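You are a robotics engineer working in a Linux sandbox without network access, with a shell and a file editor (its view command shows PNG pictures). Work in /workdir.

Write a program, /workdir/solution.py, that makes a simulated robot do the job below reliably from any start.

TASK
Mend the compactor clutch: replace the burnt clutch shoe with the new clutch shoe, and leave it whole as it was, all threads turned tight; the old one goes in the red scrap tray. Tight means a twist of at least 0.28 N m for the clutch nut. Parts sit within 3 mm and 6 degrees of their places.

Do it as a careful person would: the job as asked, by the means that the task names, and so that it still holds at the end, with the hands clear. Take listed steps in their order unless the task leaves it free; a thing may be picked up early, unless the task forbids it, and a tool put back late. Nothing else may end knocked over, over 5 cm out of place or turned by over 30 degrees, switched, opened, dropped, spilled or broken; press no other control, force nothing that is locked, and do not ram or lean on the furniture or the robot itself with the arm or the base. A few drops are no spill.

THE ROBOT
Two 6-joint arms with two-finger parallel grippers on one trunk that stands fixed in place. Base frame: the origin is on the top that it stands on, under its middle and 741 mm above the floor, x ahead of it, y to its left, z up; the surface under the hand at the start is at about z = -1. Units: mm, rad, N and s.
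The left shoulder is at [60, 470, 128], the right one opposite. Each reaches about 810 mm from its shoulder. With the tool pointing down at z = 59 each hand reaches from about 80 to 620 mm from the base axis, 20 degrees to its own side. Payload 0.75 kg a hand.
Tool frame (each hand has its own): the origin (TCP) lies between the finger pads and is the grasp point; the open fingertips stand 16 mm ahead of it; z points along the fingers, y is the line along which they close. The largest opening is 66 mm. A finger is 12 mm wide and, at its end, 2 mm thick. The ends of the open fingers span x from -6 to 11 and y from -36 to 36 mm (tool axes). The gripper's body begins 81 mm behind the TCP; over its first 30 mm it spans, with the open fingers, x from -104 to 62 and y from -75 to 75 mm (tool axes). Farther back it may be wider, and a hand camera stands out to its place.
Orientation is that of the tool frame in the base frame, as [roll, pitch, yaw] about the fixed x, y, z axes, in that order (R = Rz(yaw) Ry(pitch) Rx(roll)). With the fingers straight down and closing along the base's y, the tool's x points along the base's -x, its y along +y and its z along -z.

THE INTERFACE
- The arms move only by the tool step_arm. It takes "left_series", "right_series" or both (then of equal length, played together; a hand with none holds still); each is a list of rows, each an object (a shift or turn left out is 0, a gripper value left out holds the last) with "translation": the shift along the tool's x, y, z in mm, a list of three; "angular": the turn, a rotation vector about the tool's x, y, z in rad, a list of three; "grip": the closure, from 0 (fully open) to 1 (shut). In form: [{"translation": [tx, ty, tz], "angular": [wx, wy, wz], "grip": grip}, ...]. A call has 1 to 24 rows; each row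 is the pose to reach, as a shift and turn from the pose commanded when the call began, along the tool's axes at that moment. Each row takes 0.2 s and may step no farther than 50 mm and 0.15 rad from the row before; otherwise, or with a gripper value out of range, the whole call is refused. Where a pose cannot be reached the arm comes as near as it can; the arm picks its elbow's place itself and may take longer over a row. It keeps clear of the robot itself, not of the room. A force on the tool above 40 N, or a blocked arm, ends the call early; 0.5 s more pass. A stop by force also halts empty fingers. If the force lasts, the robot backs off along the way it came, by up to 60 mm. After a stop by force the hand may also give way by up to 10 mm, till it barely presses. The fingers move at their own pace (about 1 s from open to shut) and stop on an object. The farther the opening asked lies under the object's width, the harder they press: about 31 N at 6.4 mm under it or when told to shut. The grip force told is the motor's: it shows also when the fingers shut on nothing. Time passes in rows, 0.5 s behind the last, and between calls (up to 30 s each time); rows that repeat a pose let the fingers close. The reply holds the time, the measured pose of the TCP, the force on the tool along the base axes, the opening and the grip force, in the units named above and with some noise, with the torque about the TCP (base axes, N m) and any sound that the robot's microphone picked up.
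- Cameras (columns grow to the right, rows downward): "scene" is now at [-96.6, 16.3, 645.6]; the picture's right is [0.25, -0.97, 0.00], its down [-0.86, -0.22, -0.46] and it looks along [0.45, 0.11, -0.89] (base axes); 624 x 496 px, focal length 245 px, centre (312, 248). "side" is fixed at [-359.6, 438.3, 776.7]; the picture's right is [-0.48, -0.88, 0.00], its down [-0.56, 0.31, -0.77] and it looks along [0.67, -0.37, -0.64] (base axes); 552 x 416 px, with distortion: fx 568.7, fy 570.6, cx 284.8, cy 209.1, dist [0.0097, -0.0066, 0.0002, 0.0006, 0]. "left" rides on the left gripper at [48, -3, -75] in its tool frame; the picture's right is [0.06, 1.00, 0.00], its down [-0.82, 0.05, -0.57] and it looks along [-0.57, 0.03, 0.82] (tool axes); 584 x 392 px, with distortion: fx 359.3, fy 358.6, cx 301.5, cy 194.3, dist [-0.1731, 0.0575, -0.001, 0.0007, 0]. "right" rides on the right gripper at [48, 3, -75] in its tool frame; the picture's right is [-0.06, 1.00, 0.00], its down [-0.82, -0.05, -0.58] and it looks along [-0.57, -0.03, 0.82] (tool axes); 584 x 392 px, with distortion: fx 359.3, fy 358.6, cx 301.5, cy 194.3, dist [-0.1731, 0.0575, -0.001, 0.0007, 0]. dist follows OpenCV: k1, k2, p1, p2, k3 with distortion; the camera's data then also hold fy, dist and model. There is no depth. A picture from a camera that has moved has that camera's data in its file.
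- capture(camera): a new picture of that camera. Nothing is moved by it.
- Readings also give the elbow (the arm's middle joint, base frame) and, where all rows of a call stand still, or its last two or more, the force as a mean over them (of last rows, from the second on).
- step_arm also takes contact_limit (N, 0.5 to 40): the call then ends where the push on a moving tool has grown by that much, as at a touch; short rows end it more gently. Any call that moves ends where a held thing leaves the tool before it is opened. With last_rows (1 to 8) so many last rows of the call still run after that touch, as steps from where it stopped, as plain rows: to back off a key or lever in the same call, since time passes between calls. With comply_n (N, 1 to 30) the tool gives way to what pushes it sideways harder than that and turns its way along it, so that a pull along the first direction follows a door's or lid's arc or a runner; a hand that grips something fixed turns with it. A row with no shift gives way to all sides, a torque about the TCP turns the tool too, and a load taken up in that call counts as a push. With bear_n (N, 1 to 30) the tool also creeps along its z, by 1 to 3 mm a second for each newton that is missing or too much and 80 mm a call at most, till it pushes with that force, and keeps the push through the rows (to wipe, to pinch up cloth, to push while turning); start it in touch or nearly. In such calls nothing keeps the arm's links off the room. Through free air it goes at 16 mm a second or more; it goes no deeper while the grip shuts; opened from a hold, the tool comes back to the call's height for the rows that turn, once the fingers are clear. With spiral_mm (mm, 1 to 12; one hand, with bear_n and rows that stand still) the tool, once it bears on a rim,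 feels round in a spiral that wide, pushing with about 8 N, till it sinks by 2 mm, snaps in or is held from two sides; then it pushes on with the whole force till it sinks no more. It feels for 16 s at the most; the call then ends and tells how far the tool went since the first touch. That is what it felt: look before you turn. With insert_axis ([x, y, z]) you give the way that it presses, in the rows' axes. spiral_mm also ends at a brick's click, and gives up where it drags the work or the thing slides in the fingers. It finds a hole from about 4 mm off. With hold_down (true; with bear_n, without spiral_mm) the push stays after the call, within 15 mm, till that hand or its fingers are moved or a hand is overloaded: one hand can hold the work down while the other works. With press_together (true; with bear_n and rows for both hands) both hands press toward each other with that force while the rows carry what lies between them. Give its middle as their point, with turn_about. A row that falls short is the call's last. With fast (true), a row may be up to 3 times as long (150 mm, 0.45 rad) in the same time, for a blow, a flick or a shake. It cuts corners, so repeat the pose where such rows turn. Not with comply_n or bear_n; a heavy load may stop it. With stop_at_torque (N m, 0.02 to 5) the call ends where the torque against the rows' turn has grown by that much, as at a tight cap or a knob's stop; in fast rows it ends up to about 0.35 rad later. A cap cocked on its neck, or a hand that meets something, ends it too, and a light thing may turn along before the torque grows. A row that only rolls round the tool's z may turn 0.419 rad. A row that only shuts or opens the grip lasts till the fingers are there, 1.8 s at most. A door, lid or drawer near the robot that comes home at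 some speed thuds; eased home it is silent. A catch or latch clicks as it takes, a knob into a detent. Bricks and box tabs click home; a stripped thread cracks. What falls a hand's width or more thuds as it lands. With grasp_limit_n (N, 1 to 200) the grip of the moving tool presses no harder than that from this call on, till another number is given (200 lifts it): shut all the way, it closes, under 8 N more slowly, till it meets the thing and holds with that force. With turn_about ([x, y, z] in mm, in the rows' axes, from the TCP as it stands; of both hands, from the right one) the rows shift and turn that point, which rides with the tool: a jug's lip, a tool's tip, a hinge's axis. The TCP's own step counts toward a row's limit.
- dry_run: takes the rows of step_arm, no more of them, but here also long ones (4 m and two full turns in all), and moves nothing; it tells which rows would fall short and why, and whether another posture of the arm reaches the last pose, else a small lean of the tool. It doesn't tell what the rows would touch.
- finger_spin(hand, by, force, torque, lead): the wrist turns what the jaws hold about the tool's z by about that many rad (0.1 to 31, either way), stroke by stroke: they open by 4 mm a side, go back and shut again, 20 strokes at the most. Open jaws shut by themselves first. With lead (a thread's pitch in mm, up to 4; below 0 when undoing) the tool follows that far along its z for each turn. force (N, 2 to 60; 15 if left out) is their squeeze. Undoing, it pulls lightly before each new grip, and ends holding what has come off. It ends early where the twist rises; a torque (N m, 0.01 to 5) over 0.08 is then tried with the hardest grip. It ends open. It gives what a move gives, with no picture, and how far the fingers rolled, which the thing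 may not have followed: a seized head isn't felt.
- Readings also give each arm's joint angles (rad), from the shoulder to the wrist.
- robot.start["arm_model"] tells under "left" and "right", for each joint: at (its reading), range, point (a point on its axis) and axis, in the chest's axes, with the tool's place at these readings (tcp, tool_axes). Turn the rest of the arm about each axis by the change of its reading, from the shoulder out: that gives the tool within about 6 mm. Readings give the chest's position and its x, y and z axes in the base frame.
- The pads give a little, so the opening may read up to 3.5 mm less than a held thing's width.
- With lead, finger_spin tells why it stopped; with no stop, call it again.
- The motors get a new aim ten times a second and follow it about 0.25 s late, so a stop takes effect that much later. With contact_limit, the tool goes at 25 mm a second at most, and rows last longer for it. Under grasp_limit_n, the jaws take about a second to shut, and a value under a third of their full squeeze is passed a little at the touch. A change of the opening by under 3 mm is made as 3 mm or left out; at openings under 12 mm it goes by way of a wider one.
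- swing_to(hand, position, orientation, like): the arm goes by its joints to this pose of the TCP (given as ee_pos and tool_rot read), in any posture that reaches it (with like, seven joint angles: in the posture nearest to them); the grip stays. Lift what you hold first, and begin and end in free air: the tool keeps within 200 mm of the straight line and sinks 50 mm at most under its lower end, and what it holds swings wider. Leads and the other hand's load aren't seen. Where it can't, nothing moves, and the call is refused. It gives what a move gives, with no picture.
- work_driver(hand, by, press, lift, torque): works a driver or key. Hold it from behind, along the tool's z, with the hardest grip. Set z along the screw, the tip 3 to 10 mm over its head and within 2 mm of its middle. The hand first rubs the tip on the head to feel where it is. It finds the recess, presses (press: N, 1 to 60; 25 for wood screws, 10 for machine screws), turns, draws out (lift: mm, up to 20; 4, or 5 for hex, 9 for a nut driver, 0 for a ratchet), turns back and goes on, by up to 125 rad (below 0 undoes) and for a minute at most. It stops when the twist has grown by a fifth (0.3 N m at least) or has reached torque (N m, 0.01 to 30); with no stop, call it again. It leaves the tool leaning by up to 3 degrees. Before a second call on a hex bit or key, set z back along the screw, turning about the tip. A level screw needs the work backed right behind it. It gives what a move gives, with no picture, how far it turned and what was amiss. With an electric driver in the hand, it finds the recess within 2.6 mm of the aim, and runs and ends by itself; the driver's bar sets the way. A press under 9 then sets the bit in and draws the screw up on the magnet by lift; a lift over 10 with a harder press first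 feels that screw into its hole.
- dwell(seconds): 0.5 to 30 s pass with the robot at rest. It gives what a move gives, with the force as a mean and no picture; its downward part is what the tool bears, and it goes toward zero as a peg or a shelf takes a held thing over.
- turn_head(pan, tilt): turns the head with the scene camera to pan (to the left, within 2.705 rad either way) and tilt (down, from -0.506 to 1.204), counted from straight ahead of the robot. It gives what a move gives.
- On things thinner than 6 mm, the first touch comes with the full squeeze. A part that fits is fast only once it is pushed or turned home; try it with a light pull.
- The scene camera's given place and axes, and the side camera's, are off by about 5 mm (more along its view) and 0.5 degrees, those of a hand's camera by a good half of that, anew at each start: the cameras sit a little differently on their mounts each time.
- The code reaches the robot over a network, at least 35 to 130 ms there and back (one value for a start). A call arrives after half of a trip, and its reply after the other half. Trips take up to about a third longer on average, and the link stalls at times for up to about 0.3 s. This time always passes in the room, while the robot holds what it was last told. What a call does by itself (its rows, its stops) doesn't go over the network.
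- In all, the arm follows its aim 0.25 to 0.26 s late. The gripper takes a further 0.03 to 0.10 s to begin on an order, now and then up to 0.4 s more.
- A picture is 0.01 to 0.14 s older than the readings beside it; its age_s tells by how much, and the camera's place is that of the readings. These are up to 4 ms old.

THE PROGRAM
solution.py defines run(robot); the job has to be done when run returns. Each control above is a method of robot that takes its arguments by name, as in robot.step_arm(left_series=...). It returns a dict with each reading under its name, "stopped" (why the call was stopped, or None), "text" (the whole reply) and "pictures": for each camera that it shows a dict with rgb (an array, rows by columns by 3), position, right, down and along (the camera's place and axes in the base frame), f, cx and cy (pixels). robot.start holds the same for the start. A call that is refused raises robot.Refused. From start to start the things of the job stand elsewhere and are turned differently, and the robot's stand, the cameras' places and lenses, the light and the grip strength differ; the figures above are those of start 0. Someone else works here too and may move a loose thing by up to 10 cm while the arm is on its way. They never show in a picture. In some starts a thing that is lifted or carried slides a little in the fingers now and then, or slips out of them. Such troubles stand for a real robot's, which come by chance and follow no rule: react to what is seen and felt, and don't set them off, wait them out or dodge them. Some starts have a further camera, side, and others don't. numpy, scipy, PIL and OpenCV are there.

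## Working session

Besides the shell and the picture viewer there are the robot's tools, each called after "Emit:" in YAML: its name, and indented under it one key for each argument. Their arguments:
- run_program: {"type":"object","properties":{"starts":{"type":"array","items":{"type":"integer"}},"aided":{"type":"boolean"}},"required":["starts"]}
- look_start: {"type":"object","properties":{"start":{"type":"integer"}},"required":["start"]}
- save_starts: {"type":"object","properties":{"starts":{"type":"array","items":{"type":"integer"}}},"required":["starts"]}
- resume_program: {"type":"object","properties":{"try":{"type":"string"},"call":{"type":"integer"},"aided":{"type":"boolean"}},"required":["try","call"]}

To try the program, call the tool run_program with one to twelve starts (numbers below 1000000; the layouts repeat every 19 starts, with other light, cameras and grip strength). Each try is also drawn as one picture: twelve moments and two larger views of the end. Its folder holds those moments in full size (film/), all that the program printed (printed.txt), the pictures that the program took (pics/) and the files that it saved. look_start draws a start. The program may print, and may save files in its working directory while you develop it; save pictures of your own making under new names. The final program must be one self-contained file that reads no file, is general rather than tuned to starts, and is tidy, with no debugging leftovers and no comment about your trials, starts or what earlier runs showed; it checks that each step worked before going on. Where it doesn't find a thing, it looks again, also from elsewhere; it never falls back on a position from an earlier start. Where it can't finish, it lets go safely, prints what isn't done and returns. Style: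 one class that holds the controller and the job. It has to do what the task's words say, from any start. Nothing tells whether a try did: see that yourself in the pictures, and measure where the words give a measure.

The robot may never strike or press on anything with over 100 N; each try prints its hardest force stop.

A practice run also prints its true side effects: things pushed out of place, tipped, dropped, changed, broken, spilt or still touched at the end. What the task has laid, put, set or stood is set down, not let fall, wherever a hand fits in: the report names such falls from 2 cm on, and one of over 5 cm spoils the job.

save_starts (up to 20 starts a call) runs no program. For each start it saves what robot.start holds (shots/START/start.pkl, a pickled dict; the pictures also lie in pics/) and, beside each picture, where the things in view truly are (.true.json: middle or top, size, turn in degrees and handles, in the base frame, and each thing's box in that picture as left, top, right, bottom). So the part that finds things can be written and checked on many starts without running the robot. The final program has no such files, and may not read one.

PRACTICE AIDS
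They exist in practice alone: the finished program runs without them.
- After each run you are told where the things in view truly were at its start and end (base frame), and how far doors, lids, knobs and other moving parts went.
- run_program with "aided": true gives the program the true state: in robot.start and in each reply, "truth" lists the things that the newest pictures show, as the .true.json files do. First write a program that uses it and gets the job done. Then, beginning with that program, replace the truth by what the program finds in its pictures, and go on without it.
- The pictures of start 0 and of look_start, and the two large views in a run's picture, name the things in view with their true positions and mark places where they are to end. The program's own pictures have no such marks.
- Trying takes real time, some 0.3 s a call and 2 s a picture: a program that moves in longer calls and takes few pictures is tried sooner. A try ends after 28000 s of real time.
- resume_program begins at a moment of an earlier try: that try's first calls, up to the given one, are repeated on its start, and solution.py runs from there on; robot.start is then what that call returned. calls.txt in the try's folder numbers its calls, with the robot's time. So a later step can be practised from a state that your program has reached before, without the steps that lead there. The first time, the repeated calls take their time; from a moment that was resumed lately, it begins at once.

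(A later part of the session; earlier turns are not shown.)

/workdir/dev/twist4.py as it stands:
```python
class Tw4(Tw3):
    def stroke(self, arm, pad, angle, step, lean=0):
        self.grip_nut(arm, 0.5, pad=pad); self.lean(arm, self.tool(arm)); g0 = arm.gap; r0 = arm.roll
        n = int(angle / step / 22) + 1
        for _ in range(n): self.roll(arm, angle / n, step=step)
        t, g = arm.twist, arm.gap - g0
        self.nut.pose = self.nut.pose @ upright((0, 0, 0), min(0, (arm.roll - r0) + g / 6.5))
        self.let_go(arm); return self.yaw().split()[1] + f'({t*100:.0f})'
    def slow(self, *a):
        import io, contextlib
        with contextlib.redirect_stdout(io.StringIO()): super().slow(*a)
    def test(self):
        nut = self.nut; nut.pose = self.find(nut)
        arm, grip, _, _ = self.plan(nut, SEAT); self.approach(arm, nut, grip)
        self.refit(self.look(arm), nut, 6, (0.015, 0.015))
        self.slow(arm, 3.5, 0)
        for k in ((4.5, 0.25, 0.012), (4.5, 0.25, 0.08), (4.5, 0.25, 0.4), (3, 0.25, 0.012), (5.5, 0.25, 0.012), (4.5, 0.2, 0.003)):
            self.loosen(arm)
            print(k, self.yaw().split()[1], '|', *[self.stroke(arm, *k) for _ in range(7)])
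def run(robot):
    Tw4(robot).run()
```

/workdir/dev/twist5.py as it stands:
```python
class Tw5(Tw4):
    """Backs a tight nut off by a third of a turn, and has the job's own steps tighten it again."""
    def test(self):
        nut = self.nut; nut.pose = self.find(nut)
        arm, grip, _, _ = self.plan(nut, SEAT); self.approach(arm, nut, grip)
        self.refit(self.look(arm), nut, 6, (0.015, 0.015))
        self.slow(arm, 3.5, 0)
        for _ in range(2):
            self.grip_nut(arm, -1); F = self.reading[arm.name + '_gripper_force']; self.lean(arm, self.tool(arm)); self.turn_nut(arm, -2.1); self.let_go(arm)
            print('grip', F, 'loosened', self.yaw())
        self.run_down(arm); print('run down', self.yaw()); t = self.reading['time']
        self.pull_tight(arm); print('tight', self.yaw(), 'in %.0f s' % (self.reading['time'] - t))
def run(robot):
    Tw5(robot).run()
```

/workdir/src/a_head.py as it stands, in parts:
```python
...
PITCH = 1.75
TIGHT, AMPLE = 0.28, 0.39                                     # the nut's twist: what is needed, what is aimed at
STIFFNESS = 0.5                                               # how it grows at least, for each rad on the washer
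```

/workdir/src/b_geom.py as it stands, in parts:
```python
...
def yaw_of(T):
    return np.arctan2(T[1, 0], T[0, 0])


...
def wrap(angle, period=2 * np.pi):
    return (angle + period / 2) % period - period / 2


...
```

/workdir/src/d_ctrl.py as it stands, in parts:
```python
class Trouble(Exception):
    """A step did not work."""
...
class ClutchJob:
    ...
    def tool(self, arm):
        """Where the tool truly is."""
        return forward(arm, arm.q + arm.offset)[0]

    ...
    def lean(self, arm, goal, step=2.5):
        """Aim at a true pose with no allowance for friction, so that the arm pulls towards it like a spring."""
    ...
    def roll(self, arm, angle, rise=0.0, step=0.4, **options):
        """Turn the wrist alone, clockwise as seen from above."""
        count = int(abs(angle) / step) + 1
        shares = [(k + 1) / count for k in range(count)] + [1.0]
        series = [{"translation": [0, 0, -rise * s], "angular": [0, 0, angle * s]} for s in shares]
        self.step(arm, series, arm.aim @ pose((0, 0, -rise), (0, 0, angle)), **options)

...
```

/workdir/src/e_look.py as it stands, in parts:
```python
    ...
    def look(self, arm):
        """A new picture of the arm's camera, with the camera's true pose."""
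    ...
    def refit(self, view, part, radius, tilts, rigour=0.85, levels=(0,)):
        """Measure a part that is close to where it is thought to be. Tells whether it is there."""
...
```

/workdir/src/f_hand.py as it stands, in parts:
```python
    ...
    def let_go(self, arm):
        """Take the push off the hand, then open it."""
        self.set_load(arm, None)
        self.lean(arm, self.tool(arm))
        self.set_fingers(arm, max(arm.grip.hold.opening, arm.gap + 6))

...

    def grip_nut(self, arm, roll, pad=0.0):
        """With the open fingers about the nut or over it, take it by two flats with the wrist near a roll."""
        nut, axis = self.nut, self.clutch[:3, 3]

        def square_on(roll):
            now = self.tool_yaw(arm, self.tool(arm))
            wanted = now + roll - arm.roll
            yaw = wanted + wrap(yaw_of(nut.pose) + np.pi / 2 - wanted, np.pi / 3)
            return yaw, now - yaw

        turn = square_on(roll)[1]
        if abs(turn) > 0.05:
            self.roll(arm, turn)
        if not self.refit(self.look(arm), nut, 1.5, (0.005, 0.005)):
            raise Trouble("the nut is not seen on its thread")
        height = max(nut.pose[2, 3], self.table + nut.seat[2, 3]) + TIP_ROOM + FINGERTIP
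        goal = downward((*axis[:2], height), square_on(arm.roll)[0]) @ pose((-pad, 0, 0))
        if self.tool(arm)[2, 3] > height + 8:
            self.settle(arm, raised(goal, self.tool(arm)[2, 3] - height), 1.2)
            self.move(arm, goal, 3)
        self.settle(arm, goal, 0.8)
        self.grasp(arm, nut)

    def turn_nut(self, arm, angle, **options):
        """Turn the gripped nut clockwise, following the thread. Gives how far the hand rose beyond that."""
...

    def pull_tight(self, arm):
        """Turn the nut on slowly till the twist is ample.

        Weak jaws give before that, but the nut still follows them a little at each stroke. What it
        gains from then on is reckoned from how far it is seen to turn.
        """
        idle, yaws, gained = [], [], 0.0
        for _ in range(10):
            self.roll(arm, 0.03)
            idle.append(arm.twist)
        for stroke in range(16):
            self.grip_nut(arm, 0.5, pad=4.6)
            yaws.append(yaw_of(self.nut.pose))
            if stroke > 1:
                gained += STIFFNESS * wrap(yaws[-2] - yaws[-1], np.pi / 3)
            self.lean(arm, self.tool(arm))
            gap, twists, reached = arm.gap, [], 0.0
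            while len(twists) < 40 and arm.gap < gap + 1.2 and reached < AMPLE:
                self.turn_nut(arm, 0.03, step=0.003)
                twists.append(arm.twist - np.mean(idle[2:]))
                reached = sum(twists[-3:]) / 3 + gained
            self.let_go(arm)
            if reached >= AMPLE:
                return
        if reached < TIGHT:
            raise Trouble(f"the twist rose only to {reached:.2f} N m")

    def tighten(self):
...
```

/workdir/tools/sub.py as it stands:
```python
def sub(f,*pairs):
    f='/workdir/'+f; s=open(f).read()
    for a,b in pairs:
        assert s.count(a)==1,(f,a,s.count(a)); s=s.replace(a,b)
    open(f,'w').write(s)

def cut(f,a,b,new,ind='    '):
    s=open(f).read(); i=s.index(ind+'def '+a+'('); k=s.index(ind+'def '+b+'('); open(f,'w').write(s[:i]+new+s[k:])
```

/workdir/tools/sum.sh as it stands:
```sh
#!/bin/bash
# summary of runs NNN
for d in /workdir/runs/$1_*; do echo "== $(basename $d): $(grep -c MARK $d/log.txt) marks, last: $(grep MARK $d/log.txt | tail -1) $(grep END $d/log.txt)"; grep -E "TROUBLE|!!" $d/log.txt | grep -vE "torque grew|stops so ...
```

Emit:
run_program:
  starts: [69,59]
  aided: true

```text
start 69: the program ran to its end; ended at 746 s after 401 calls; force stops 0; side effects: none; picture: runs/044_start69/film.png
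truly, at the start (base frame, mm): clutch shoe middle [134.0, -227.0, 4.0], turned 48.0 degrees; clutch drum middle [267.0, -47.0, 73.0], turned -105.0 degrees; belt sheave middle [267.0, -47.0, 91.0], turned -105.0 degrees; cup washer middle [267.0, -47.0, 107.0], turned -105.0 degrees; clutch nut middle [267.0, -47.0, 116.0], turned -105.0 degrees; red scrap tray top [420.0, 222.0, -2.0], turned -101.0 degrees; leaflet middle [488.0, -207.0, 127.0], turned -100.0 degrees; spanner middle [311.0, -292.0, 13.0], turned -104.0 degrees; scrap tray middle [420.0, 222.0, 11.0], turned -101.0 degrees
truly, at the end (base frame, mm): clutch shoe middle [134.0, -227.0, 4.0], turned 48.0 degrees; clutch drum middle [267.0, -48.0, 73.0], turned -119.0 degrees; belt sheave middle [267.0, -48.0, 91.0], turned -119.0 degrees; cup washer middle [267.0, -48.0, 107.0], turned -134.0 degrees; clutch nut middle [267.0, -47.0, 115.0], turned -155.0 degrees; red scrap tray top [420.0, 222.0, -2.0], turned -101.0 degrees; spanner middle [311.0, -292.0, 13.0], turned -104.0 degrees; leaflet middle [488.0, -207.0, 127.0], turned -100.0 degrees; scrap tray middle [420.0, 222.0, 11.0], turned -101.0 degrees
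7(49) 12(46) 17(43) 21(38) 26(46) 30(44) 34(45) 37(45) 41(44) 43(37) 46(48) 48(42) 50(50) 52(45) 54(48) 55(48) 57(47) 58(44) 59(51) 60(52) 61(46) 62(45)
pad 4.6 -34/0/-1.6 -49/4/-4.4 -46/7/-7.4 -42/11/-10.0 -40/14/-13.4 => 0.4 (true 60)
pad 4.6 -34/0/-1.6 -49/4/-4.3 -45/7/-7.2 -43/11/-10.3 -43/14/-13.1 => -1.6 (true 58)
pad 4.6 -37/4/-1.6 -49/7/-4.2 -46/7/-7.1 -47/11/-10.1 -46/14/-13.0 => -3.6 (true 56)
pad 4.6 -34/0/-1.7 -51/4/-4.4 -49/7/-7.2 -45/11/-10.3 -41/14/-13.1 => -6.0 (true 54)
pad 4.6 -40/0/-2.0 -42/4/-4.3 -42/7/-7.3 -41/11/-10.1 -42/14/-13.1 => -7.9 (true 52)
pad 4.6 -35/0/-1.6 -46/4/-4.4 -45/7/-7.2 -43/7/-10.0 -37/14/-13.2 => -10.0 (true 50)

start 59: the program ran to its end; ended at 692 s after 398 calls; force stops 0; side effects: none; picture: runs/044_start59/film.png
truly, at the start (base frame, mm): clutch shoe middle [421.0, 5.0, 8.0], turned -23.0 degrees; clutch drum middle [372.0, -115.0, 77.0], turned -80.0 degrees; belt sheave middle [372.0, -115.0, 95.0], turned -80.0 degrees; cup washer middle [372.0, -115.0, 111.0], turned -80.0 degrees; clutch nut middle [372.0, -115.0, 120.0], turned -80.0 degrees; red scrap tray top [399.0, 194.0, 2.0], turned -76.0 degrees; scrap tray middle [399.0, 194.0, 16.0], turned -76.0 degrees; spanner middle [514.0, -318.0, 17.0], turned -80.0 degrees; leaflet middle [673.0, -85.0, 131.0], turned -83.0 degrees
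truly, at the end (base frame, mm): clutch shoe middle [421.0, 5.0, 8.0], turned -23.0 degrees; clutch drum middle [372.0, -115.0, 77.0], turned -97.0 degrees; belt sheave middle [372.0, -115.0, 95.0], turned -97.0 degrees; cup washer middle [372.0, -115.0, 111.0], turned -114.0 degrees; clutch nut middle [372.0, -115.0, 120.0], turned -129.0 degrees; red scrap tray top [399.0, 194.0, 2.0], turned -76.0 degrees; spanner middle [514.0, -318.0, 17.0], turned -80.0 degrees; scrap tray middle [399.0, 194.0, 16.0], turned -76.0 degrees
6(47) 10(54) 15(48) 19(43) 23(45) 29(47) 33(49) 36(48) 39(50) 42(51) 44(54) 47(49) 49(47) 51(47) 53(49) 54(46) 56(50) 57(50) 59(49) 60(43) 61(51) 62(44)
pad 4.6 -32/0/-2.2 -46/0/-4.7 -50/3/-7.3 -44/6/-10.2 -50/9/-13.0 => 0.4 (true 60)
pad 4.6 -43/0/-2.0 -51/0/-4.3 -53/6/-7.3 -45/9/-10.5 -46/9/-13.2 => -2.6 (true 57)
pad 4.6 -38/0/-2.2 -49/0/-4.6 -50/3/-7.7 -47/6/-10.0 -45/9/-12.9 => -4.4 (true 55)
pad 4.6 -48/0/-1.6 -48/3/-4.3 -44/6/-7.3 -49/9/-10.1 -49/13/-13.0 => -6.8 (true 53)
pad 4.6 -33/0/-2.0 -48/0/-4.4 -42/3/-7.6 -47/6/-9.9 -42/9/-12.8 => -8.8 (true 51)
pad 4.6 -39/0/-1.6 -57/3/-4.1 -45/6/-7.4 -48/9/-10.1 -41/13/-13.4 => -10.8 (true 49)
```

```bash
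cd /workdir && grep -h '!!' runs/044_*/log.txt | cut -c1-120 | head -3; python3 - <<'E'
exec(open('/workdir/tools/sub.py').read())
cut('/workdir/src/f_hand.py','pull_tight','tighten','''    def pull_tight(self, arm):
        """Turn the nut till the twist is reached or the jaws give, and then on by a further angle.

        The strokes are slow, so that the nut keeps following jaws that give; the camera tells how far.
        """
        idle, goal = [], None
        for _ in range(8):
            self.roll(arm, 0.03)
            idle.append(arm.twist)
        for _ in range(18):
            self.grip_nut(arm, 0.5, pad=4.6)
            self.lean(arm, self.tool(arm))
            gap, twists = arm.gap, []
            for _ in range(4):
                self.turn_nut(arm, 0.055, step=0.0025)
                twists.append(arm.twist)
            twist, gave = np.mean(twists[1:]) - np.mean(idle[2:]), arm.gap > gap + 0.7
            self.let_go(arm)
            yaw = self.see_nut(arm)
            if goal is None and (twist >= TIGHT or gave):
                goal = yaw - FURTHER
            if goal is not None and wrap(yaw - goal, np.pi / 3) <= 0:
                return
        if twist < TIGHT:
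            raise Trouble(f"the twist rose only to {twist:.2f} N m")

''')
sub('src/a_head.py',("TIGHT, AMPLE = 0.28, 0.39                                     # the nut's twist: what is needed, what is aimed at\nSTIFFNESS = 0.5                                               # how it grows at least, for each rad on the washer\n",
"TIGHT = 0.28                                                  # the nut's twist\nFURTHER = np.radians(18)                                      # it is turned on by this much, for a margin\n"))
sub('src/f_hand.py',('''    def grip_nut(self''','''    def see_nut(self, arm):
        """Measure the nut between the open fingers, and give its yaw."""
        if not self.refit(self.look(arm), self.nut, 1.5, (0.005, 0.005)):
            raise Trouble("the nut is not seen on its thread")
        return yaw_of(self.nut.pose)

    def grip_nut(self'''),('''        if not self.refit(self.look(arm), nut, 1.5, (0.005, 0.005)):
            raise Trouble("the nut is not seen on its thread")
        height''','''        self.see_nut(arm)
        height'''))
E
./build.sh dev/twist2.py dev/twist3.py dev/twist4.py dev/twist5.py; rm -rf runs/04[0-4]_*/{pics,v,p}
```

```text
(no output)
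```

Emit:
run_program:
  starts: [1076,71,69,14,58]
  aided: true

```text
start 1076: the program ran to its end; ended at 436 s after 214 calls; force stops 0; side effects: none; picture: runs/045_start1076/film.png
truly, at the start (base frame, mm): clutch shoe middle [134.0, -227.0, 4.0], turned 48.0 degrees; clutch drum middle [267.0, -47.0, 73.0], turned -105.0 degrees; belt sheave middle [267.0, -47.0, 91.0], turned -105.0 degrees; cup washer middle [267.0, -47.0, 107.0], turned -105.0 degrees; clutch nut middle [267.0, -47.0, 116.0], turned -105.0 degrees; red scrap tray top [420.0, 222.0, -2.0], turned -101.0 degrees; leaflet middle [488.0, -207.0, 127.0], turned -100.0 degrees; spanner middle [311.0, -292.0, 13.0], turned -104.0 degrees; scrap tray middle [420.0, 222.0, 11.0], turned -101.0 degrees
truly, at the end (base frame, mm): clutch shoe middle [134.0, -227.0, 4.0], turned 48.0 degrees; clutch drum middle [267.0, -47.0, 73.0], turned -113.0 degrees; belt sheave middle [267.0, -47.0, 91.0], turned -113.0 degrees; cup washer middle [267.0, -47.0, 107.0], turned -121.0 degrees; clutch nut middle [267.0, -47.0, 116.0], turned -121.0 degrees; red scrap tray top [420.0, 222.0, -2.0], turned -101.0 degrees; spanner middle [311.0, -292.0, 13.0], turned -104.0 degrees; leaflet middle [488.0, -207.0, 127.0], turned -100.0 degrees; scrap tray middle [420.0, 222.0, 11.0], turned -101.0 degrees
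grip 20.1 loosened => 2.6 (true -118)
grip 19.5 loosened => 2.8 (true -237)
run down => -6.2 (true -6)
tight => 16.6 (true 16) in 299 s

start 71: the program ran to its end; ended at 403 s after 203 calls; force stops 0; side effects: none; picture: runs/045_start71/film.png
truly, at the start (base frame, mm): clutch shoe middle [95.0, 37.0, 4.0], turned -110.0 degrees; clutch drum middle [252.0, 99.0, 73.0], turned -75.0 degrees; belt sheave middle [252.0, 99.0, 91.0], turned -75.0 degrees; cup washer middle [252.0, 99.0, 107.0], turned -75.0 degrees; clutch nut middle [252.0, 99.0, 116.0], turned -75.0 degrees; red scrap tray top [254.0, 410.0, -2.0], turned -71.0 degrees; scrap tray middle [254.0, 410.0, 11.0], turned -71.0 degrees; leaflet middle [533.0, 162.0, 127.0], turned -76.0 degrees
truly, at the end (base frame, mm): clutch shoe middle [95.0, 37.0, 4.0], turned -110.0 degrees; clutch drum middle [252.0, 99.0, 73.0], turned -84.0 degrees; belt sheave middle [252.0, 99.0, 91.0], turned -84.0 degrees; cup washer middle [252.0, 99.0, 107.0], turned -92.0 degrees; clutch nut middle [252.0, 99.0, 116.0], turned -90.0 degrees; red scrap tray top [254.0, 410.0, -2.0], turned -71.0 degrees; scrap tray middle [254.0, 410.0, 11.0], turned -71.0 degrees; leaflet middle [533.0, 162.0, 127.0], turned -76.0 degrees
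grip 22.3 loosened => 1.9 (true -118)
grip 21.4 loosened => 2.1 (true -238)
run down => -8.1 (true -8)
tight => 14.6 (true 15) in 273 s

start 69: the program ran to its end; ended at 311 s after 155 calls; force stops 0; side effects: none; picture: runs/045_start69/film.png
truly, at the start (base frame, mm): clutch shoe middle [134.0, -227.0, 4.0], turned 48.0 degrees; clutch drum middle [267.0, -47.0, 73.0], turned -105.0 degrees; belt sheave middle [267.0, -47.0, 91.0], turned -105.0 degrees; cup washer middle [267.0, -47.0, 107.0], turned -105.0 degrees; clutch nut middle [267.0, -47.0, 116.0], turned -105.0 degrees; red scrap tray top [420.0, 222.0, -2.0], turned -101.0 degrees; leaflet middle [488.0, -207.0, 127.0], turned -100.0 degrees; spanner middle [311.0, -292.0, 13.0], turned -104.0 degrees; scrap tray middle [420.0, 222.0, 11.0], turned -101.0 degrees
truly, at the end (base frame, mm): clutch shoe middle [134.0, -227.0, 4.0], turned 48.0 degrees; clutch drum middle [267.0, -47.0, 73.0], turned -114.0 degrees; belt sheave middle [267.0, -47.0, 91.0], turned -114.0 degrees; cup washer middle [267.0, -47.0, 107.0], turned -124.0 degrees; clutch nut middle [267.0, -47.0, 116.0], turned -127.0 degrees; red scrap tray top [420.0, 222.0, -2.0], turned -101.0 degrees; spanner middle [311.0, -292.0, 13.0], turned -104.0 degrees; leaflet middle [488.0, -207.0, 127.0], turned -100.0 degrees; scrap tray middle [420.0, 222.0, 11.0], turned -101.0 degrees
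grip 32.7 loosened => 1.4 (true -119)
grip 32.8 loosened => 1.6 (true -239)
run down => -7.8 (true -9)
tight => 22.4 (true 22) in 167 s

start 14: the program ran to its end; ended at 336 s after 171 calls; force stops 0; side effects: none; picture: runs/045_start14/film.png
truly, at the start (base frame, mm): clutch shoe middle [95.0, 37.0, 4.0], turned -110.0 degrees; clutch drum middle [252.0, 99.0, 73.0], turned -75.0 degrees; belt sheave middle [252.0, 99.0, 91.0], turned -75.0 degrees; cup washer middle [252.0, 99.0, 107.0], turned -75.0 degrees; clutch nut middle [252.0, 99.0, 116.0], turned -75.0 degrees; red scrap tray top [254.0, 410.0, -2.0], turned -71.0 degrees; scrap tray middle [254.0, 410.0, 11.0], turned -71.0 degrees; leaflet middle [533.0, 162.0, 127.0], turned -76.0 degrees
truly, at the end (base frame, mm): clutch shoe middle [95.0, 37.0, 4.0], turned -110.0 degrees; clutch drum middle [252.0, 99.0, 73.0], turned -84.0 degrees; belt sheave middle [252.0, 99.0, 91.0], turned -84.0 degrees; cup washer middle [252.0, 99.0, 107.0], turned -94.0 degrees; clutch nut middle [252.0, 99.0, 116.0], turned -94.0 degrees; red scrap tray top [254.0, 410.0, -2.0], turned -71.0 degrees; scrap tray middle [254.0, 410.0, 11.0], turned -71.0 degrees; leaflet middle [533.0, 162.0, 127.0], turned -76.0 degrees
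grip 27.6 loosened => 1.1 (true -119)
grip 28.1 loosened => 1.1 (true -239)
run down => -10.4 (true -10)
tight => 18.9 (true 19) in 196 s

start 58: the program ran to its end; ended at 285 s after 146 calls; force stops 0; side effects: none; picture: runs/045_start58/film.png
truly, at the start (base frame, mm): clutch shoe middle [252.0, 15.0, 0.0], turned -62.0 degrees; clutch drum middle [325.0, -87.0, 69.0], turned -75.0 degrees; belt sheave middle [325.0, -87.0, 87.0], turned -75.0 degrees; cup washer middle [325.0, -87.0, 103.0], turned -75.0 degrees; clutch nut middle [325.0, -87.0, 112.0], turned -75.0 degrees; red scrap tray top [325.0, 224.0, -6.0], turned -71.0 degrees; spanner middle [485.0, -277.0, 9.0], turned -75.0 degrees; scrap tray middle [325.0, 224.0, 8.0], turned -71.0 degrees; leaflet middle [591.0, -104.0, 123.0], turned -77.0 degrees
truly, at the end (base frame, mm): clutch shoe middle [252.0, 15.0, 0.0], turned -62.0 degrees; clutch drum middle [325.0, -87.0, 69.0], turned -84.0 degrees; belt sheave middle [325.0, -87.0, 87.0], turned -84.0 degrees; cup washer middle [325.0, -87.0, 103.0], turned -93.0 degrees; clutch nut middle [325.0, -87.0, 112.0], turned -97.0 degrees; red scrap tray top [325.0, 224.0, -6.0], turned -71.0 degrees; scrap tray middle [325.0, 224.0, 8.0], turned -71.0 degrees; spanner middle [485.0, -277.0, 9.0], turned -75.0 degrees
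grip 32.6 loosened => 1.4 (true -118)
grip 33.0 loosened => 2.5 (true -238)
run down => -6.9 (true -7)
tight => 21.6 (true 22) in 156 s
```

```bash
cd /workdir && cp -r src old/src_v045 && awk 'length>120 {print FILENAME": "FNR}' src/*.py; wc -l src/*.py; cat build.sh; cat dev/full.py; ls runs 2>/dev/null | tail -5; ls
```

```text
   58 src/a_head.py
  436 src/b_geom.py
  205 src/c_models.py
  318 src/d_ctrl.py
  386 src/e_look.py
  391 src/f_hand.py
   31 src/g_job.py
    4 src/z_run.py
 1829 total
#!/bin/bash
# ./build.sh -> clean solution ; ./build.sh dev/x.py -> dev build
cd /workdir
if [ -n "$1" ]; then cat src/[a-y]_*.py dev/dev.py "$@" > solution.py; else cat src/[a-z]_*.py > solution.py; fi
python3 -m py_compile solution.py && rm -rf __pycache__
def run(robot):
    t=time.time(); j=Dev(robot); j.run(); j.log('END real %.0f cpu %.0f'%(time.time()-t,time.process_time()))
045_start1076
045_start14
045_start58
045_start69
045_start71
build.sh
dev
old
pics
runs
shots
solution.py
src
start0
tools
view
```

```bash
cd /workdir && cat src/g_job.py src/z_run.py
```

```text
    # ------------------------------------------------------------ the job

    def scrap_burnt_shoe(self):
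        self.find_burnt_shoe()
        if not self.find_tray(self.overview()) and self.tray is None:
            raise Trouble("the scrap tray was not found")
        self.bring(self.burnt, TRAY)

    def steps(self):
        yield "find the clutch", self.survey
        for part in self.stack:
            yield f"take off the {part.name}", lambda part=part: self.bring(part, TABLE)
        yield "put the burnt shoe in the scrap tray", self.scrap_burnt_shoe
        for part in [self.fresh] + self.stack[:0:-1]:
            yield f"fit the {part.name}", lambda part=part: self.bring(part, SEAT)
        yield "screw the nut on and tighten it", self.tighten

    def run(self):
        steps = list(self.steps())
        try:
            while steps:
                steps[0][1]()
                steps.pop(0)
        except Trouble as trouble:
            print(f"Stopped, as {trouble}. Not done: {'; '.join(name for name, _ in steps)}.")
        try:
            self.free_hand()
            self.use(None)
        except Trouble as trouble:
            print(f"The hand is not clear, as {trouble}.")


def run(robot):
    ClutchJob(robot).run()
```

```bash
cd /workdir && ./build.sh dev/full.py && wc -l solution.py
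```

```text
1946 solution.py
```

Emit:
run_program:
  starts: [100,101,102,103,104,105,106,107,108,109,110,111]

```text
start 100: the program ran to its end; ended at 1466 s after 845 calls; force stops 0; side effects: none; picture: runs/046_start100/film.png
truly, at the start (base frame, mm): clutch shoe middle [462.0, 39.0, 9.0], turned 75.0 degrees; clutch drum middle [361.0, -63.0, 78.0], turned -88.0 degrees; belt sheave middle [361.0, -63.0, 96.0], turned -88.0 degrees; cup washer middle [361.0, -63.0, 112.0], turned -88.0 degrees; clutch nut middle [361.0, -63.0, 123.0], turned 106.0 degrees; red scrap tray top [431.0, 239.0, 3.0], turned -84.0 degrees; scrap tray middle [431.0, 239.0, 16.0], turned -84.0 degrees; spanner middle [473.0, -284.0, 18.0], turned -88.0 degrees; leaflet middle [644.0, -123.0, 132.0], turned -93.0 degrees
truly, at the end (base frame, mm): clutch shoe middle [322.0, -64.0, 55.0], turned -178.0 degrees; shoe cover middle [360.0, -63.0, 74.0], turned -90.0 degrees; clutch drum middle [360.0, -63.0, 78.0], turned -91.0 degrees; belt sheave middle [360.0, -63.0, 96.0], turned -86.0 degrees; cup washer middle [361.0, -63.0, 112.0], turned -106.0 degrees; clutch nut middle [361.0, -63.0, 121.0], turned 101.0 degrees; burnt clutch shoe middle [440.0, 238.0, 13.0], turned -85.0 degrees; red scrap tray top [431.0, 239.0, 3.0], turned -84.0 degrees; spanner middle [473.0, -284.0, 18.0], turned -88.0 degrees; scrap tray middle [431.0, 239.0, 16.0], turned -84.0 degrees

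start 101: the program ran to its end; ended at 1207 s after 694 calls; force stops 0; side effects: none; picture: runs/046_start101/film.png
truly, at the start (base frame, mm): clutch shoe middle [210.0, -254.0, 1.0], turned -20.0 degrees; clutch drum middle [266.0, -21.0, 70.0], turned -78.0 degrees; belt sheave middle [266.0, -21.0, 88.0], turned -78.0 degrees; cup washer middle [266.0, -21.0, 104.0], turned -78.0 degrees; clutch nut middle [266.0, -21.0, 116.0], turned -133.0 degrees; red scrap tray top [279.0, 290.0, -5.0], turned -74.0 degrees; scrap tray middle [279.0, 290.0, 8.0], turned -74.0 degrees; leaflet middle [560.0, -9.0, 123.0], turned -73.0 degrees; spanner middle [417.0, -218.0, 10.0], turned -77.0 degrees
truly, at the end (base frame, mm): clutch shoe middle [228.0, -29.0, 47.0], turned -167.0 degrees; clutch drum middle [266.0, -21.0, 70.0], turned -84.0 degrees; belt sheave middle [266.0, -21.0, 88.0], turned -78.0 degrees; cup washer middle [266.0, -21.0, 104.0], turned -91.0 degrees; clutch nut middle [266.0, -21.0, 113.0], turned 177.0 degrees; burnt clutch shoe middle [276.0, 283.0, 5.0], turned -74.0 degrees; red scrap tray top [279.0, 290.0, -5.0], turned -74.0 degrees; scrap tray middle [279.0, 290.0, 8.0], turned -74.0 degrees; spanner middle [417.0, -218.0, 10.0], turned -77.0 degrees

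start 102: the program ran to its end; ended at 1257 s after 693 calls; force stops 0; side effects: none; picture: runs/046_start102/film.png
truly, at the start (base frame, mm): clutch shoe middle [167.0, -228.0, 3.0], turned -109.0 degrees; clutch drum middle [251.0, -79.0, 72.0], turned -102.0 degrees; belt sheave middle [251.0, -79.0, 90.0], turned -102.0 degrees; cup washer middle [251.0, -79.0, 106.0], turned -102.0 degrees; clutch nut middle [251.0, -79.0, 118.0], turned 163.0 degrees; red scrap tray top [389.0, 199.0, -3.0], turned -98.0 degrees; spanner middle [309.0, -320.0, 12.0], turned -101.0 degrees; leaflet middle [526.0, -191.0, 126.0], turned -102.0 degrees; scrap tray middle [389.0, 199.0, 11.0], turned -98.0 degrees
truly, at the end (base frame, mm): clutch shoe middle [213.0, -71.0, 49.0], turned 168.0 degrees; clutch shoe middle [277.0, -50.0, 49.0], turned 48.0 degrees; clutch drum middle [251.0, -79.0, 72.0], turned -104.0 degrees; belt sheave middle [251.0, -79.0, 90.0], turned -104.0 degrees; cup washer middle [252.0, -79.0, 106.0], turned -113.0 degrees; clutch nut middle [251.0, -79.0, 115.0], turned 112.0 degrees; burnt clutch shoe middle [387.0, 194.0, 7.0], turned -99.0 degrees; red scrap tray top [390.0, 199.0, -3.0], turned -98.0 degrees; spanner middle [309.0, -320.0, 12.0], turned -101.0 degrees; leaflet middle [526.0, -191.0, 126.0], turned -102.0 degrees; scrap tray middle [390.0, 199.0, 11.0], turned -98.0 degrees

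start 103: the program ran to its end; ended at 1276 s after 726 calls; force stops 0; side effects: none; picture: runs/046_start103/film.png
truly, at the start (base frame, mm): clutch shoe middle [52.0, -192.0, 5.0], turned 58.0 degrees; clutch drum middle [274.0, -63.0, 74.0], turned -104.0 degrees; belt sheave middle [274.0, -63.0, 92.0], turned -104.0 degrees; cup washer middle [274.0, -63.0, 108.0], turned -104.0 degrees; clutch nut middle [274.0, -63.0, 117.0], turned -104.0 degrees; red scrap tray top [426.0, 207.0, -1.0], turned -100.0 degrees; leaflet middle [527.0, -230.0, 128.0], turned -107.0 degrees; spanner middle [320.0, -307.0, 14.0], turned -104.0 degrees; scrap tray middle [426.0, 207.0, 13.0], turned -100.0 degrees
truly, at the end (base frame, mm): clutch shoe middle [237.0, -53.0, 51.0], turned 166.0 degrees; clutch drum middle [274.0, -63.0, 74.0], turned -108.0 degrees; belt sheave middle [274.0, -63.0, 92.0], turned -107.0 degrees; cup washer middle [274.0, -63.0, 108.0], turned -179.0 degrees; clutch nut middle [274.0, -63.0, 117.0], turned 106.0 degrees; burnt clutch shoe middle [431.0, 207.0, 9.0], turned -100.0 degrees; red scrap tray top [426.0, 207.0, -1.0], turned -100.0 degrees; spanner middle [320.0, -307.0, 14.0], turned -104.0 degrees; leaflet middle [527.0, -230.0, 128.0], turned -107.0 degrees; scrap tray middle [426.0, 207.0, 13.0], turned -100.0 degrees

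start 104: the program ran to its end; ended at 1228 s after 691 calls; force stops 0; side effects: none; picture: runs/046_start104/film.png
truly, at the start (base frame, mm): clutch shoe middle [256.0, -199.0, 0.0], turned 50.0 degrees; clutch drum middle [242.0, -60.0, 69.0], turned -89.0 degrees; belt sheave middle [242.0, -60.0, 87.0], turned -89.0 degrees; cup washer middle [242.0, -60.0, 103.0], turned -89.0 degrees; clutch nut middle [242.0, -60.0, 114.0], turned -22.0 degrees; red scrap tray top [316.0, 241.0, -6.0], turned -85.0 degrees; spanner middle [351.0, -283.0, 9.0], turned -89.0 degrees; scrap tray middle [316.0, 241.0, 8.0], turned -85.0 degrees; leaflet middle [557.0, -75.0, 123.0], turned -86.0 degrees
truly, at the end (base frame, mm): clutch shoe middle [203.0, -61.0, 46.0], turned -179.0 degrees; clutch drum middle [242.0, -60.0, 69.0], turned -92.0 degrees; belt sheave middle [242.0, -60.0, 87.0], turned -57.0 degrees; cup washer middle [242.0, -60.0, 103.0], turned -102.0 degrees; clutch nut middle [242.0, -60.0, 112.0], turned -65.0 degrees; burnt clutch shoe middle [310.0, 236.0, 4.0], turned -84.0 degrees; red scrap tray top [316.0, 241.0, -6.0], turned -85.0 degrees; spanner middle [351.0, -283.0, 9.0], turned -89.0 degrees; scrap tray middle [316.0, 241.0, 8.0], turned -85.0 degrees

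start 105: the program ran to its end; ended at 1355 s after 776 calls; force stops 0; side effects: none; picture: runs/046_start105/film.png
truly, at the start (base frame, mm): clutch shoe middle [197.0, -382.0, 9.0], turned 133.0 degrees; clutch drum middle [270.0, -142.0, 78.0], turned -103.0 degrees; belt sheave middle [270.0, -142.0, 96.0], turned -103.0 degrees; cup washer middle [270.0, -142.0, 112.0], turned -103.0 degrees; clutch nut middle [270.0, -142.0, 121.0], turned -103.0 degrees; red scrap tray top [414.0, 133.0, 3.0], turned -99.0 degrees; spanner middle [323.0, -385.0, 18.0], turned -102.0 degrees; leaflet middle [576.0, -155.0, 131.0], turned -105.0 degrees; scrap tray middle [414.0, 133.0, 16.0], turned -99.0 degrees
truly, at the end (base frame, mm): clutch shoe middle [233.0, -134.0, 55.0], turned 167.0 degrees; clutch drum middle [271.0, -142.0, 78.0], turned -106.0 degrees; belt sheave middle [270.0, -143.0, 96.0], turned -134.0 degrees; cup washer middle [271.0, -142.0, 112.0], turned -115.0 degrees; clutch nut middle [270.0, -142.0, 121.0], turned 97.0 degrees; burnt clutch shoe middle [416.0, 135.0, 13.0], turned -100.0 degrees; red scrap tray top [414.0, 133.0, 3.0], turned -99.0 degrees; spanner middle [323.0, -385.0, 18.0], turned -102.0 degrees; scrap tray middle [414.0, 133.0, 16.0], turned -99.0 degrees; leaflet middle [576.0, -155.0, 131.0], turned -105.0 degrees

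start 106: the program ran to its end; ended at 1273 s after 725 calls; force stops 0; side effects: none; picture: runs/046_start106/film.png
truly, at the start (base frame, mm): clutch shoe middle [354.0, -232.0, 0.0], turned 166.0 degrees; clutch drum middle [310.0, -66.0, 69.0], turned -89.0 degrees; belt sheave middle [310.0, -66.0, 87.0], turned -89.0 degrees; cup washer middle [310.0, -66.0, 103.0], turned -89.0 degrees; clutch nut middle [310.0, -66.0, 115.0], turned -139.0 degrees; red scrap tray top [382.0, 236.0, -6.0], turned -85.0 degrees; spanner middle [420.0, -288.0, 9.0], turned -88.0 degrees; scrap tray middle [382.0, 236.0, 8.0], turned -85.0 degrees; leaflet middle [606.0, 15.0, 123.0], turned -88.0 degrees
truly, at the end (base frame, mm): clutch shoe middle [271.0, -66.0, 46.0], turned -179.0 degrees; clutch drum middle [309.0, -66.0, 69.0], turned -91.0 degrees; belt sheave middle [310.0, -65.0, 87.0], turned -91.0 degrees; cup washer middle [309.0, -65.0, 103.0], turned -101.0 degrees; clutch nut middle [310.0, -66.0, 112.0], turned 170.0 degrees; burnt clutch shoe middle [391.0, 240.0, 4.0], turned -84.0 degrees; red scrap tray top [382.0, 236.0, -6.0], turned -85.0 degrees; spanner middle [420.0, -288.0, 9.0], turned -88.0 degrees; scrap tray middle [382.0, 236.0, 8.0], turned -85.0 degrees

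start 107: the program ran to its end; ended at 1276 s after 700 calls; force stops 0; side effects: none; picture: runs/046_start107/film.png
truly, at the start (base frame, mm): clutch shoe middle [134.0, -227.0, 4.0], turned 48.0 degrees; clutch drum middle [267.0, -47.0, 73.0], turned -105.0 degrees; belt sheave middle [267.0, -47.0, 91.0], turned -105.0 degrees; cup washer middle [267.0, -47.0, 107.0], turned -105.0 degrees; clutch nut middle [267.0, -47.0, 116.0], turned -105.0 degrees; red scrap tray top [420.0, 222.0, -2.0], turned -101.0 degrees; leaflet middle [488.0, -207.0, 127.0], turned -100.0 degrees; spanner middle [311.0, -292.0, 13.0], turned -104.0 degrees; scrap tray middle [420.0, 222.0, 11.0], turned -101.0 degrees
truly, at the end (base frame, mm): clutch shoe middle [229.0, -37.0, 50.0], turned 165.0 degrees; clutch drum middle [266.0, -47.0, 73.0], turned -139.0 degrees; belt sheave middle [266.0, -47.0, 91.0], turned -107.0 degrees; cup washer middle [266.0, -47.0, 107.0], turned -118.0 degrees; clutch nut middle [267.0, -47.0, 116.0], turned 172.0 degrees; burnt clutch shoe middle [421.0, 220.0, 8.0], turned -100.0 degrees; red scrap tray top [421.0, 222.0, -2.0], turned -101.0 degrees; spanner middle [311.0, -292.0, 13.0], turned -104.0 degrees; leaflet middle [488.0, -207.0, 127.0], turned -100.0 degrees; scrap tray middle [421.0, 222.0, 11.0], turned -101.0 degrees

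start 108: the program ran to its end; ended at 1468 s after 779 calls; force stops 0; side effects: none; picture: runs/046_start108/film.png
truly, at the start (base frame, mm): clutch shoe middle [98.0, -293.0, 3.0], turned -113.0 degrees; clutch drum middle [309.0, -154.0, 72.0], turned -92.0 degrees; belt sheave middle [309.0, -154.0, 90.0], turned -92.0 degrees; cup washer middle [309.0, -154.0, 106.0], turned -92.0 degrees; clutch nut middle [309.0, -154.0, 115.0], turned -92.0 degrees; red scrap tray top [398.0, 144.0, -3.0], turned -88.0 degrees; spanner middle [408.0, -382.0, 12.0], turned -91.0 degrees; leaflet middle [598.0, -102.0, 126.0], turned -89.0 degrees
truly, at the end (base frame, mm): clutch shoe middle [271.0, -153.0, 49.0], turned 178.0 degrees; clutch drum middle [309.0, -153.0, 72.0], turned -94.0 degrees; belt sheave middle [309.0, -154.0, 90.0], turned -94.0 degrees; cup washer middle [310.0, -153.0, 106.0], turned -96.0 degrees; clutch nut middle [309.0, -154.0, 115.0], turned 37.0 degrees; burnt clutch shoe middle [405.0, 138.0, 7.0], turned -91.0 degrees; red scrap tray top [398.0, 144.0, -3.0], turned -88.0 degrees; spanner middle [408.0, -382.0, 12.0], turned -91.0 degrees; scrap tray middle [398.0, 144.0, 11.0], turned -88.0 degrees

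start 109: the program ran to its end; ended at 2406 s after 589 calls; force stops 0; side effects: cc burnt was dropped, not set down; picture: runs/046_start109/film.png
truly, at the start (base frame, mm): clutch shoe middle [95.0, 37.0, 4.0], turned -110.0 degrees; clutch drum middle [252.0, 99.0, 73.0], turned -75.0 degrees; belt sheave middle [252.0, 99.0, 91.0], turned -75.0 degrees; cup washer middle [252.0, 99.0, 107.0], turned -75.0 degrees; clutch nut middle [252.0, 99.0, 116.0], turned -75.0 degrees; red scrap tray top [254.0, 410.0, -2.0], turned -71.0 degrees; scrap tray middle [254.0, 410.0, 11.0], turned -71.0 degrees; leaflet middle [533.0, 162.0, 127.0], turned -76.0 degrees
truly, at the end (base frame, mm): clutch shoe middle [254.0, 402.0, 8.0], turned -69.0 degrees; clutch shoe middle [279.0, 72.0, 50.0], turned -45.0 degrees; clutch shoe middle [262.0, 136.0, 50.0], turned 73.0 degrees; shoe cover middle [282.0, 600.0, 2.0], turned 31.0 degrees; clutch drum middle [39.0, 184.0, 24.0], turned -89.0 degrees; belt sheave middle [277.0, 251.0, 5.0], turned -87.0 degrees; cup washer middle [193.0, 269.0, -2.0], turned -75.0 degrees; clutch nut middle [123.0, 173.0, -1.0], turned -59.0 degrees; burnt clutch shoe middle [175.0, 295.0, 8.0], turned 124.0 degrees; red scrap tray top [254.0, 410.0, -2.0], turned -71.0 degrees; scrap tray middle [254.0, 410.0, 11.0], turned -71.0 degrees; leaflet middle [533.0, 162.0, 127.0], turned -76.0 degrees
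Stopped, as the new shoe was not found. Not done: fit the new shoe; fit the cover; fit the drum; fit the sheave; fit the washer; screw the nut on and tighten it.

start 110: the program ran to its end; ended at 1374 s after 763 calls; force stops 0; side effects: none; picture: runs/046_start110/film.png
truly, at the start (base frame, mm): clutch shoe middle [342.0, 54.0, 9.0], turned 109.0 degrees; clutch drum middle [337.0, -71.0, 78.0], turned -76.0 degrees; belt sheave middle [337.0, -71.0, 96.0], turned -76.0 degrees; cup washer middle [337.0, -71.0, 112.0], turned -76.0 degrees; clutch nut middle [337.0, -71.0, 124.0], turned -112.0 degrees; red scrap tray top [342.0, 240.0, 3.0], turned -72.0 degrees; scrap tray middle [342.0, 240.0, 17.0], turned -72.0 degrees; spanner middle [494.0, -263.0, 18.0], turned -76.0 degrees; leaflet middle [630.0, -18.0, 132.0], turned -68.0 degrees
truly, at the end (base frame, mm): clutch shoe middle [300.0, -80.0, 55.0], turned -166.0 degrees; clutch shoe middle [364.0, -98.0, 55.0], turned -46.0 degrees; clutch shoe middle [348.0, -34.0, 55.0], turned 74.0 degrees; shoe cover middle [337.0, -70.0, 74.0], turned -78.0 degrees; clutch drum middle [337.0, -71.0, 78.0], turned -73.0 degrees; belt sheave middle [338.0, -70.0, 96.0], turned -81.0 degrees; cup washer middle [337.0, -71.0, 112.0], turned -89.0 degrees; clutch nut middle [337.0, -71.0, 121.0], turned -76.0 degrees; burnt clutch shoe middle [346.0, 239.0, 13.0], turned -70.0 degrees; red scrap tray top [342.0, 240.0, 3.0], turned -72.0 degrees; scrap tray middle [342.0, 240.0, 17.0], turned -72.0 degrees; spanner middle [494.0, -263.0, 18.0], turned -76.0 degrees

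start 111: the program ran to its end; ended at 1262 s after 723 calls; force stops 0; side effects: none; picture: runs/046_start111/film.png
truly, at the start (base frame, mm): clutch shoe middle [282.0, -289.0, 8.0], turned 174.0 degrees; clutch drum middle [309.0, 18.0, 77.0], turned -77.0 degrees; belt sheave middle [309.0, 18.0, 95.0], turned -77.0 degrees; cup washer middle [309.0, 18.0, 111.0], turned -77.0 degrees; clutch nut middle [309.0, 18.0, 122.0], turned 73.0 degrees; red scrap tray top [321.0, 328.0, 2.0], turned -73.0 degrees; scrap tray middle [321.0, 328.0, 15.0], turned -73.0 degrees; spanner middle [461.0, -179.0, 17.0], turned -77.0 degrees; leaflet middle [617.0, -6.0, 130.0], turned -86.0 degrees
truly, at the end (base frame, mm): clutch shoe middle [271.0, 9.0, 54.0], turned -167.0 degrees; clutch drum middle [309.0, 18.0, 77.0], turned -111.0 degrees; belt sheave middle [309.0, 18.0, 95.0], turned -81.0 degrees; cup washer middle [309.0, 18.0, 111.0], turned -92.0 degrees; clutch nut middle [309.0, 18.0, 120.0], turned 52.0 degrees; burnt clutch shoe middle [327.0, 333.0, 12.0], turned -74.0 degrees; red scrap tray top [322.0, 328.0, 2.0], turned -73.0 degrees; scrap tray middle [322.0, 328.0, 15.0], turned -73.0 degrees; spanner middle [461.0, -179.0, 17.0], turned -77.0 degrees
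```

```bash
cd /workdir && tools/sum.sh 046 2>&1 | cut -c1-220 | head -80; cat tools/L.sh; wc -l runs/046_start109/log.txt
```

```text
== 046_start100: 12 marks, last: [623] MARK nut on the clutch t=1015 [845] END real 1663 cpu 66
[419] TROUBLE in take the cover is no longer where it was | r [-171.5 -163.5   41.7] t0.3 F[-0.1 -0.2  1.3] Tz-0.02 gap56.2/0.0
[446]  TROUBLE in travel the cover slipped from the fingers | r [-241.3 -118.5   58.5] t0.4 F[-0.7  0.5 -1.6] Tz0.02 gap0.0/23.7
== 046_start101: 12 marks, last: [504] MARK nut on the clutch t=822 [694] END real 1394 cpu 54
== 046_start102: 12 marks, last: [510] MARK nut on the clutch t=873 [693] END real 1427 cpu 55
[140]   !! force [-1.2 -7.6 21. ]
[174]   !! force [ 0.8 -6.1 18.6]
== 046_start103: 12 marks, last: [539] MARK nut on the clutch t=897 [726] END real 1451 cpu 61
[151]   !! force [-2.  -3.3 18.1]
[460] TROUBLE in take the sheave is no longer where it was | r [-126.8 -149.3   48.9] t0.5 F[ 0.2  2.  -0.8] Tz-0.04 gap65.8/0.0
== 046_start104: 12 marks, last: [517] MARK nut on the clutch t=877 [691] END real 1336 cpu 62
[103]   !! force [-2.2 -3.9 18.3]
[433] TROUBLE in take the sheave is no longer where it was | r [-158.5 -140.    47.6] t0.4 F[ 0.7  1.7 -0.4] Tz0.03 gap65.7/0.0
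== 046_start105: 12 marks, last: [585] MARK nut on the clutch t=968 [776] END real 1500 cpu 63
[498] TROUBLE in take the sheave is no longer where it was | r [  -8.4 -148.    46.4] t1.3 F[0.4 0.4 0.2] Tz-0.02 gap65.8/0.2
== 046_start106: 12 marks, last: [501] MARK nut on the clutch t=809 [725] END real 1563 cpu 55
== 046_start107: 12 marks, last: [524] MARK nut on the clutch t=913 [700] END real 1399 cpu 54
[178]   !! force [-4.8 -4.  19.7]
[263]   !! force [-4.2 -0.5 17.8]
== 046_start108: 12 marks, last: [600] MARK nut on the clutch t=1103 [779] END real 1575 cpu 124
[111]  TROUBLE in travel the nut slipped from the fingers | r [-120.1   -0.3   60.3] t0.7 F[0.7 0.1 0.8] Tz0.03 gap0.0/24.2
[359] TROUBLE in take the new shoe is no longer where it was | r [-212.5 -138.6   43.3] t0.7 F[-0.5  0.2  0.9] Tz-0.03 gap39.0/0.1
== 046_start109: 7 marks, last: [382] MARK new shoe on the clutch t=719 [589] END real 3258 cpu 1916
[288]  TROUBLE in travel the burnt shoe slipped from the fingers | l [-37.7  10.2 180.3] t11.4 F[ 1.8 -3.7  0.3] Tz-0.04 gap0.0/21.9
[374]   !! force [-5.3  1.2 18.4]
[587] TROUBLE in find the new shoe was not found | l [115.4  73.8  92.4] t0.2 F[-2.1  1.8  1. ] Tz0.03 gap66.0/0.0
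== 046_start110: 12 marks, last: [565] MARK nut on the clutch t=954 [763] END real 1576 cpu 58
== 046_start111: 12 marks, last: [517] MARK nut on the clutch t=846 [723] END real 1491 cpu 59
[342] TROUBLE in take the cover is no longer where it was | l [-270.4  180.4   39.5] t0.1 F[ 0.2 -0.1  1.1] Tz0.01 gap55.4/0.1
#!/bin/bash
awk -F'[][]' -v a=$2 -v b=$3 '$2>=a && $2<=b' /workdir/runs/$1/log.txt | grep -E "$4" | sed -e 's/  */ /g' -e 's/ (<.*>) -> / -> /' -e 's/ -> None//' | cut -c1-${5:-150}
563 runs/046_start109/log.txt
```

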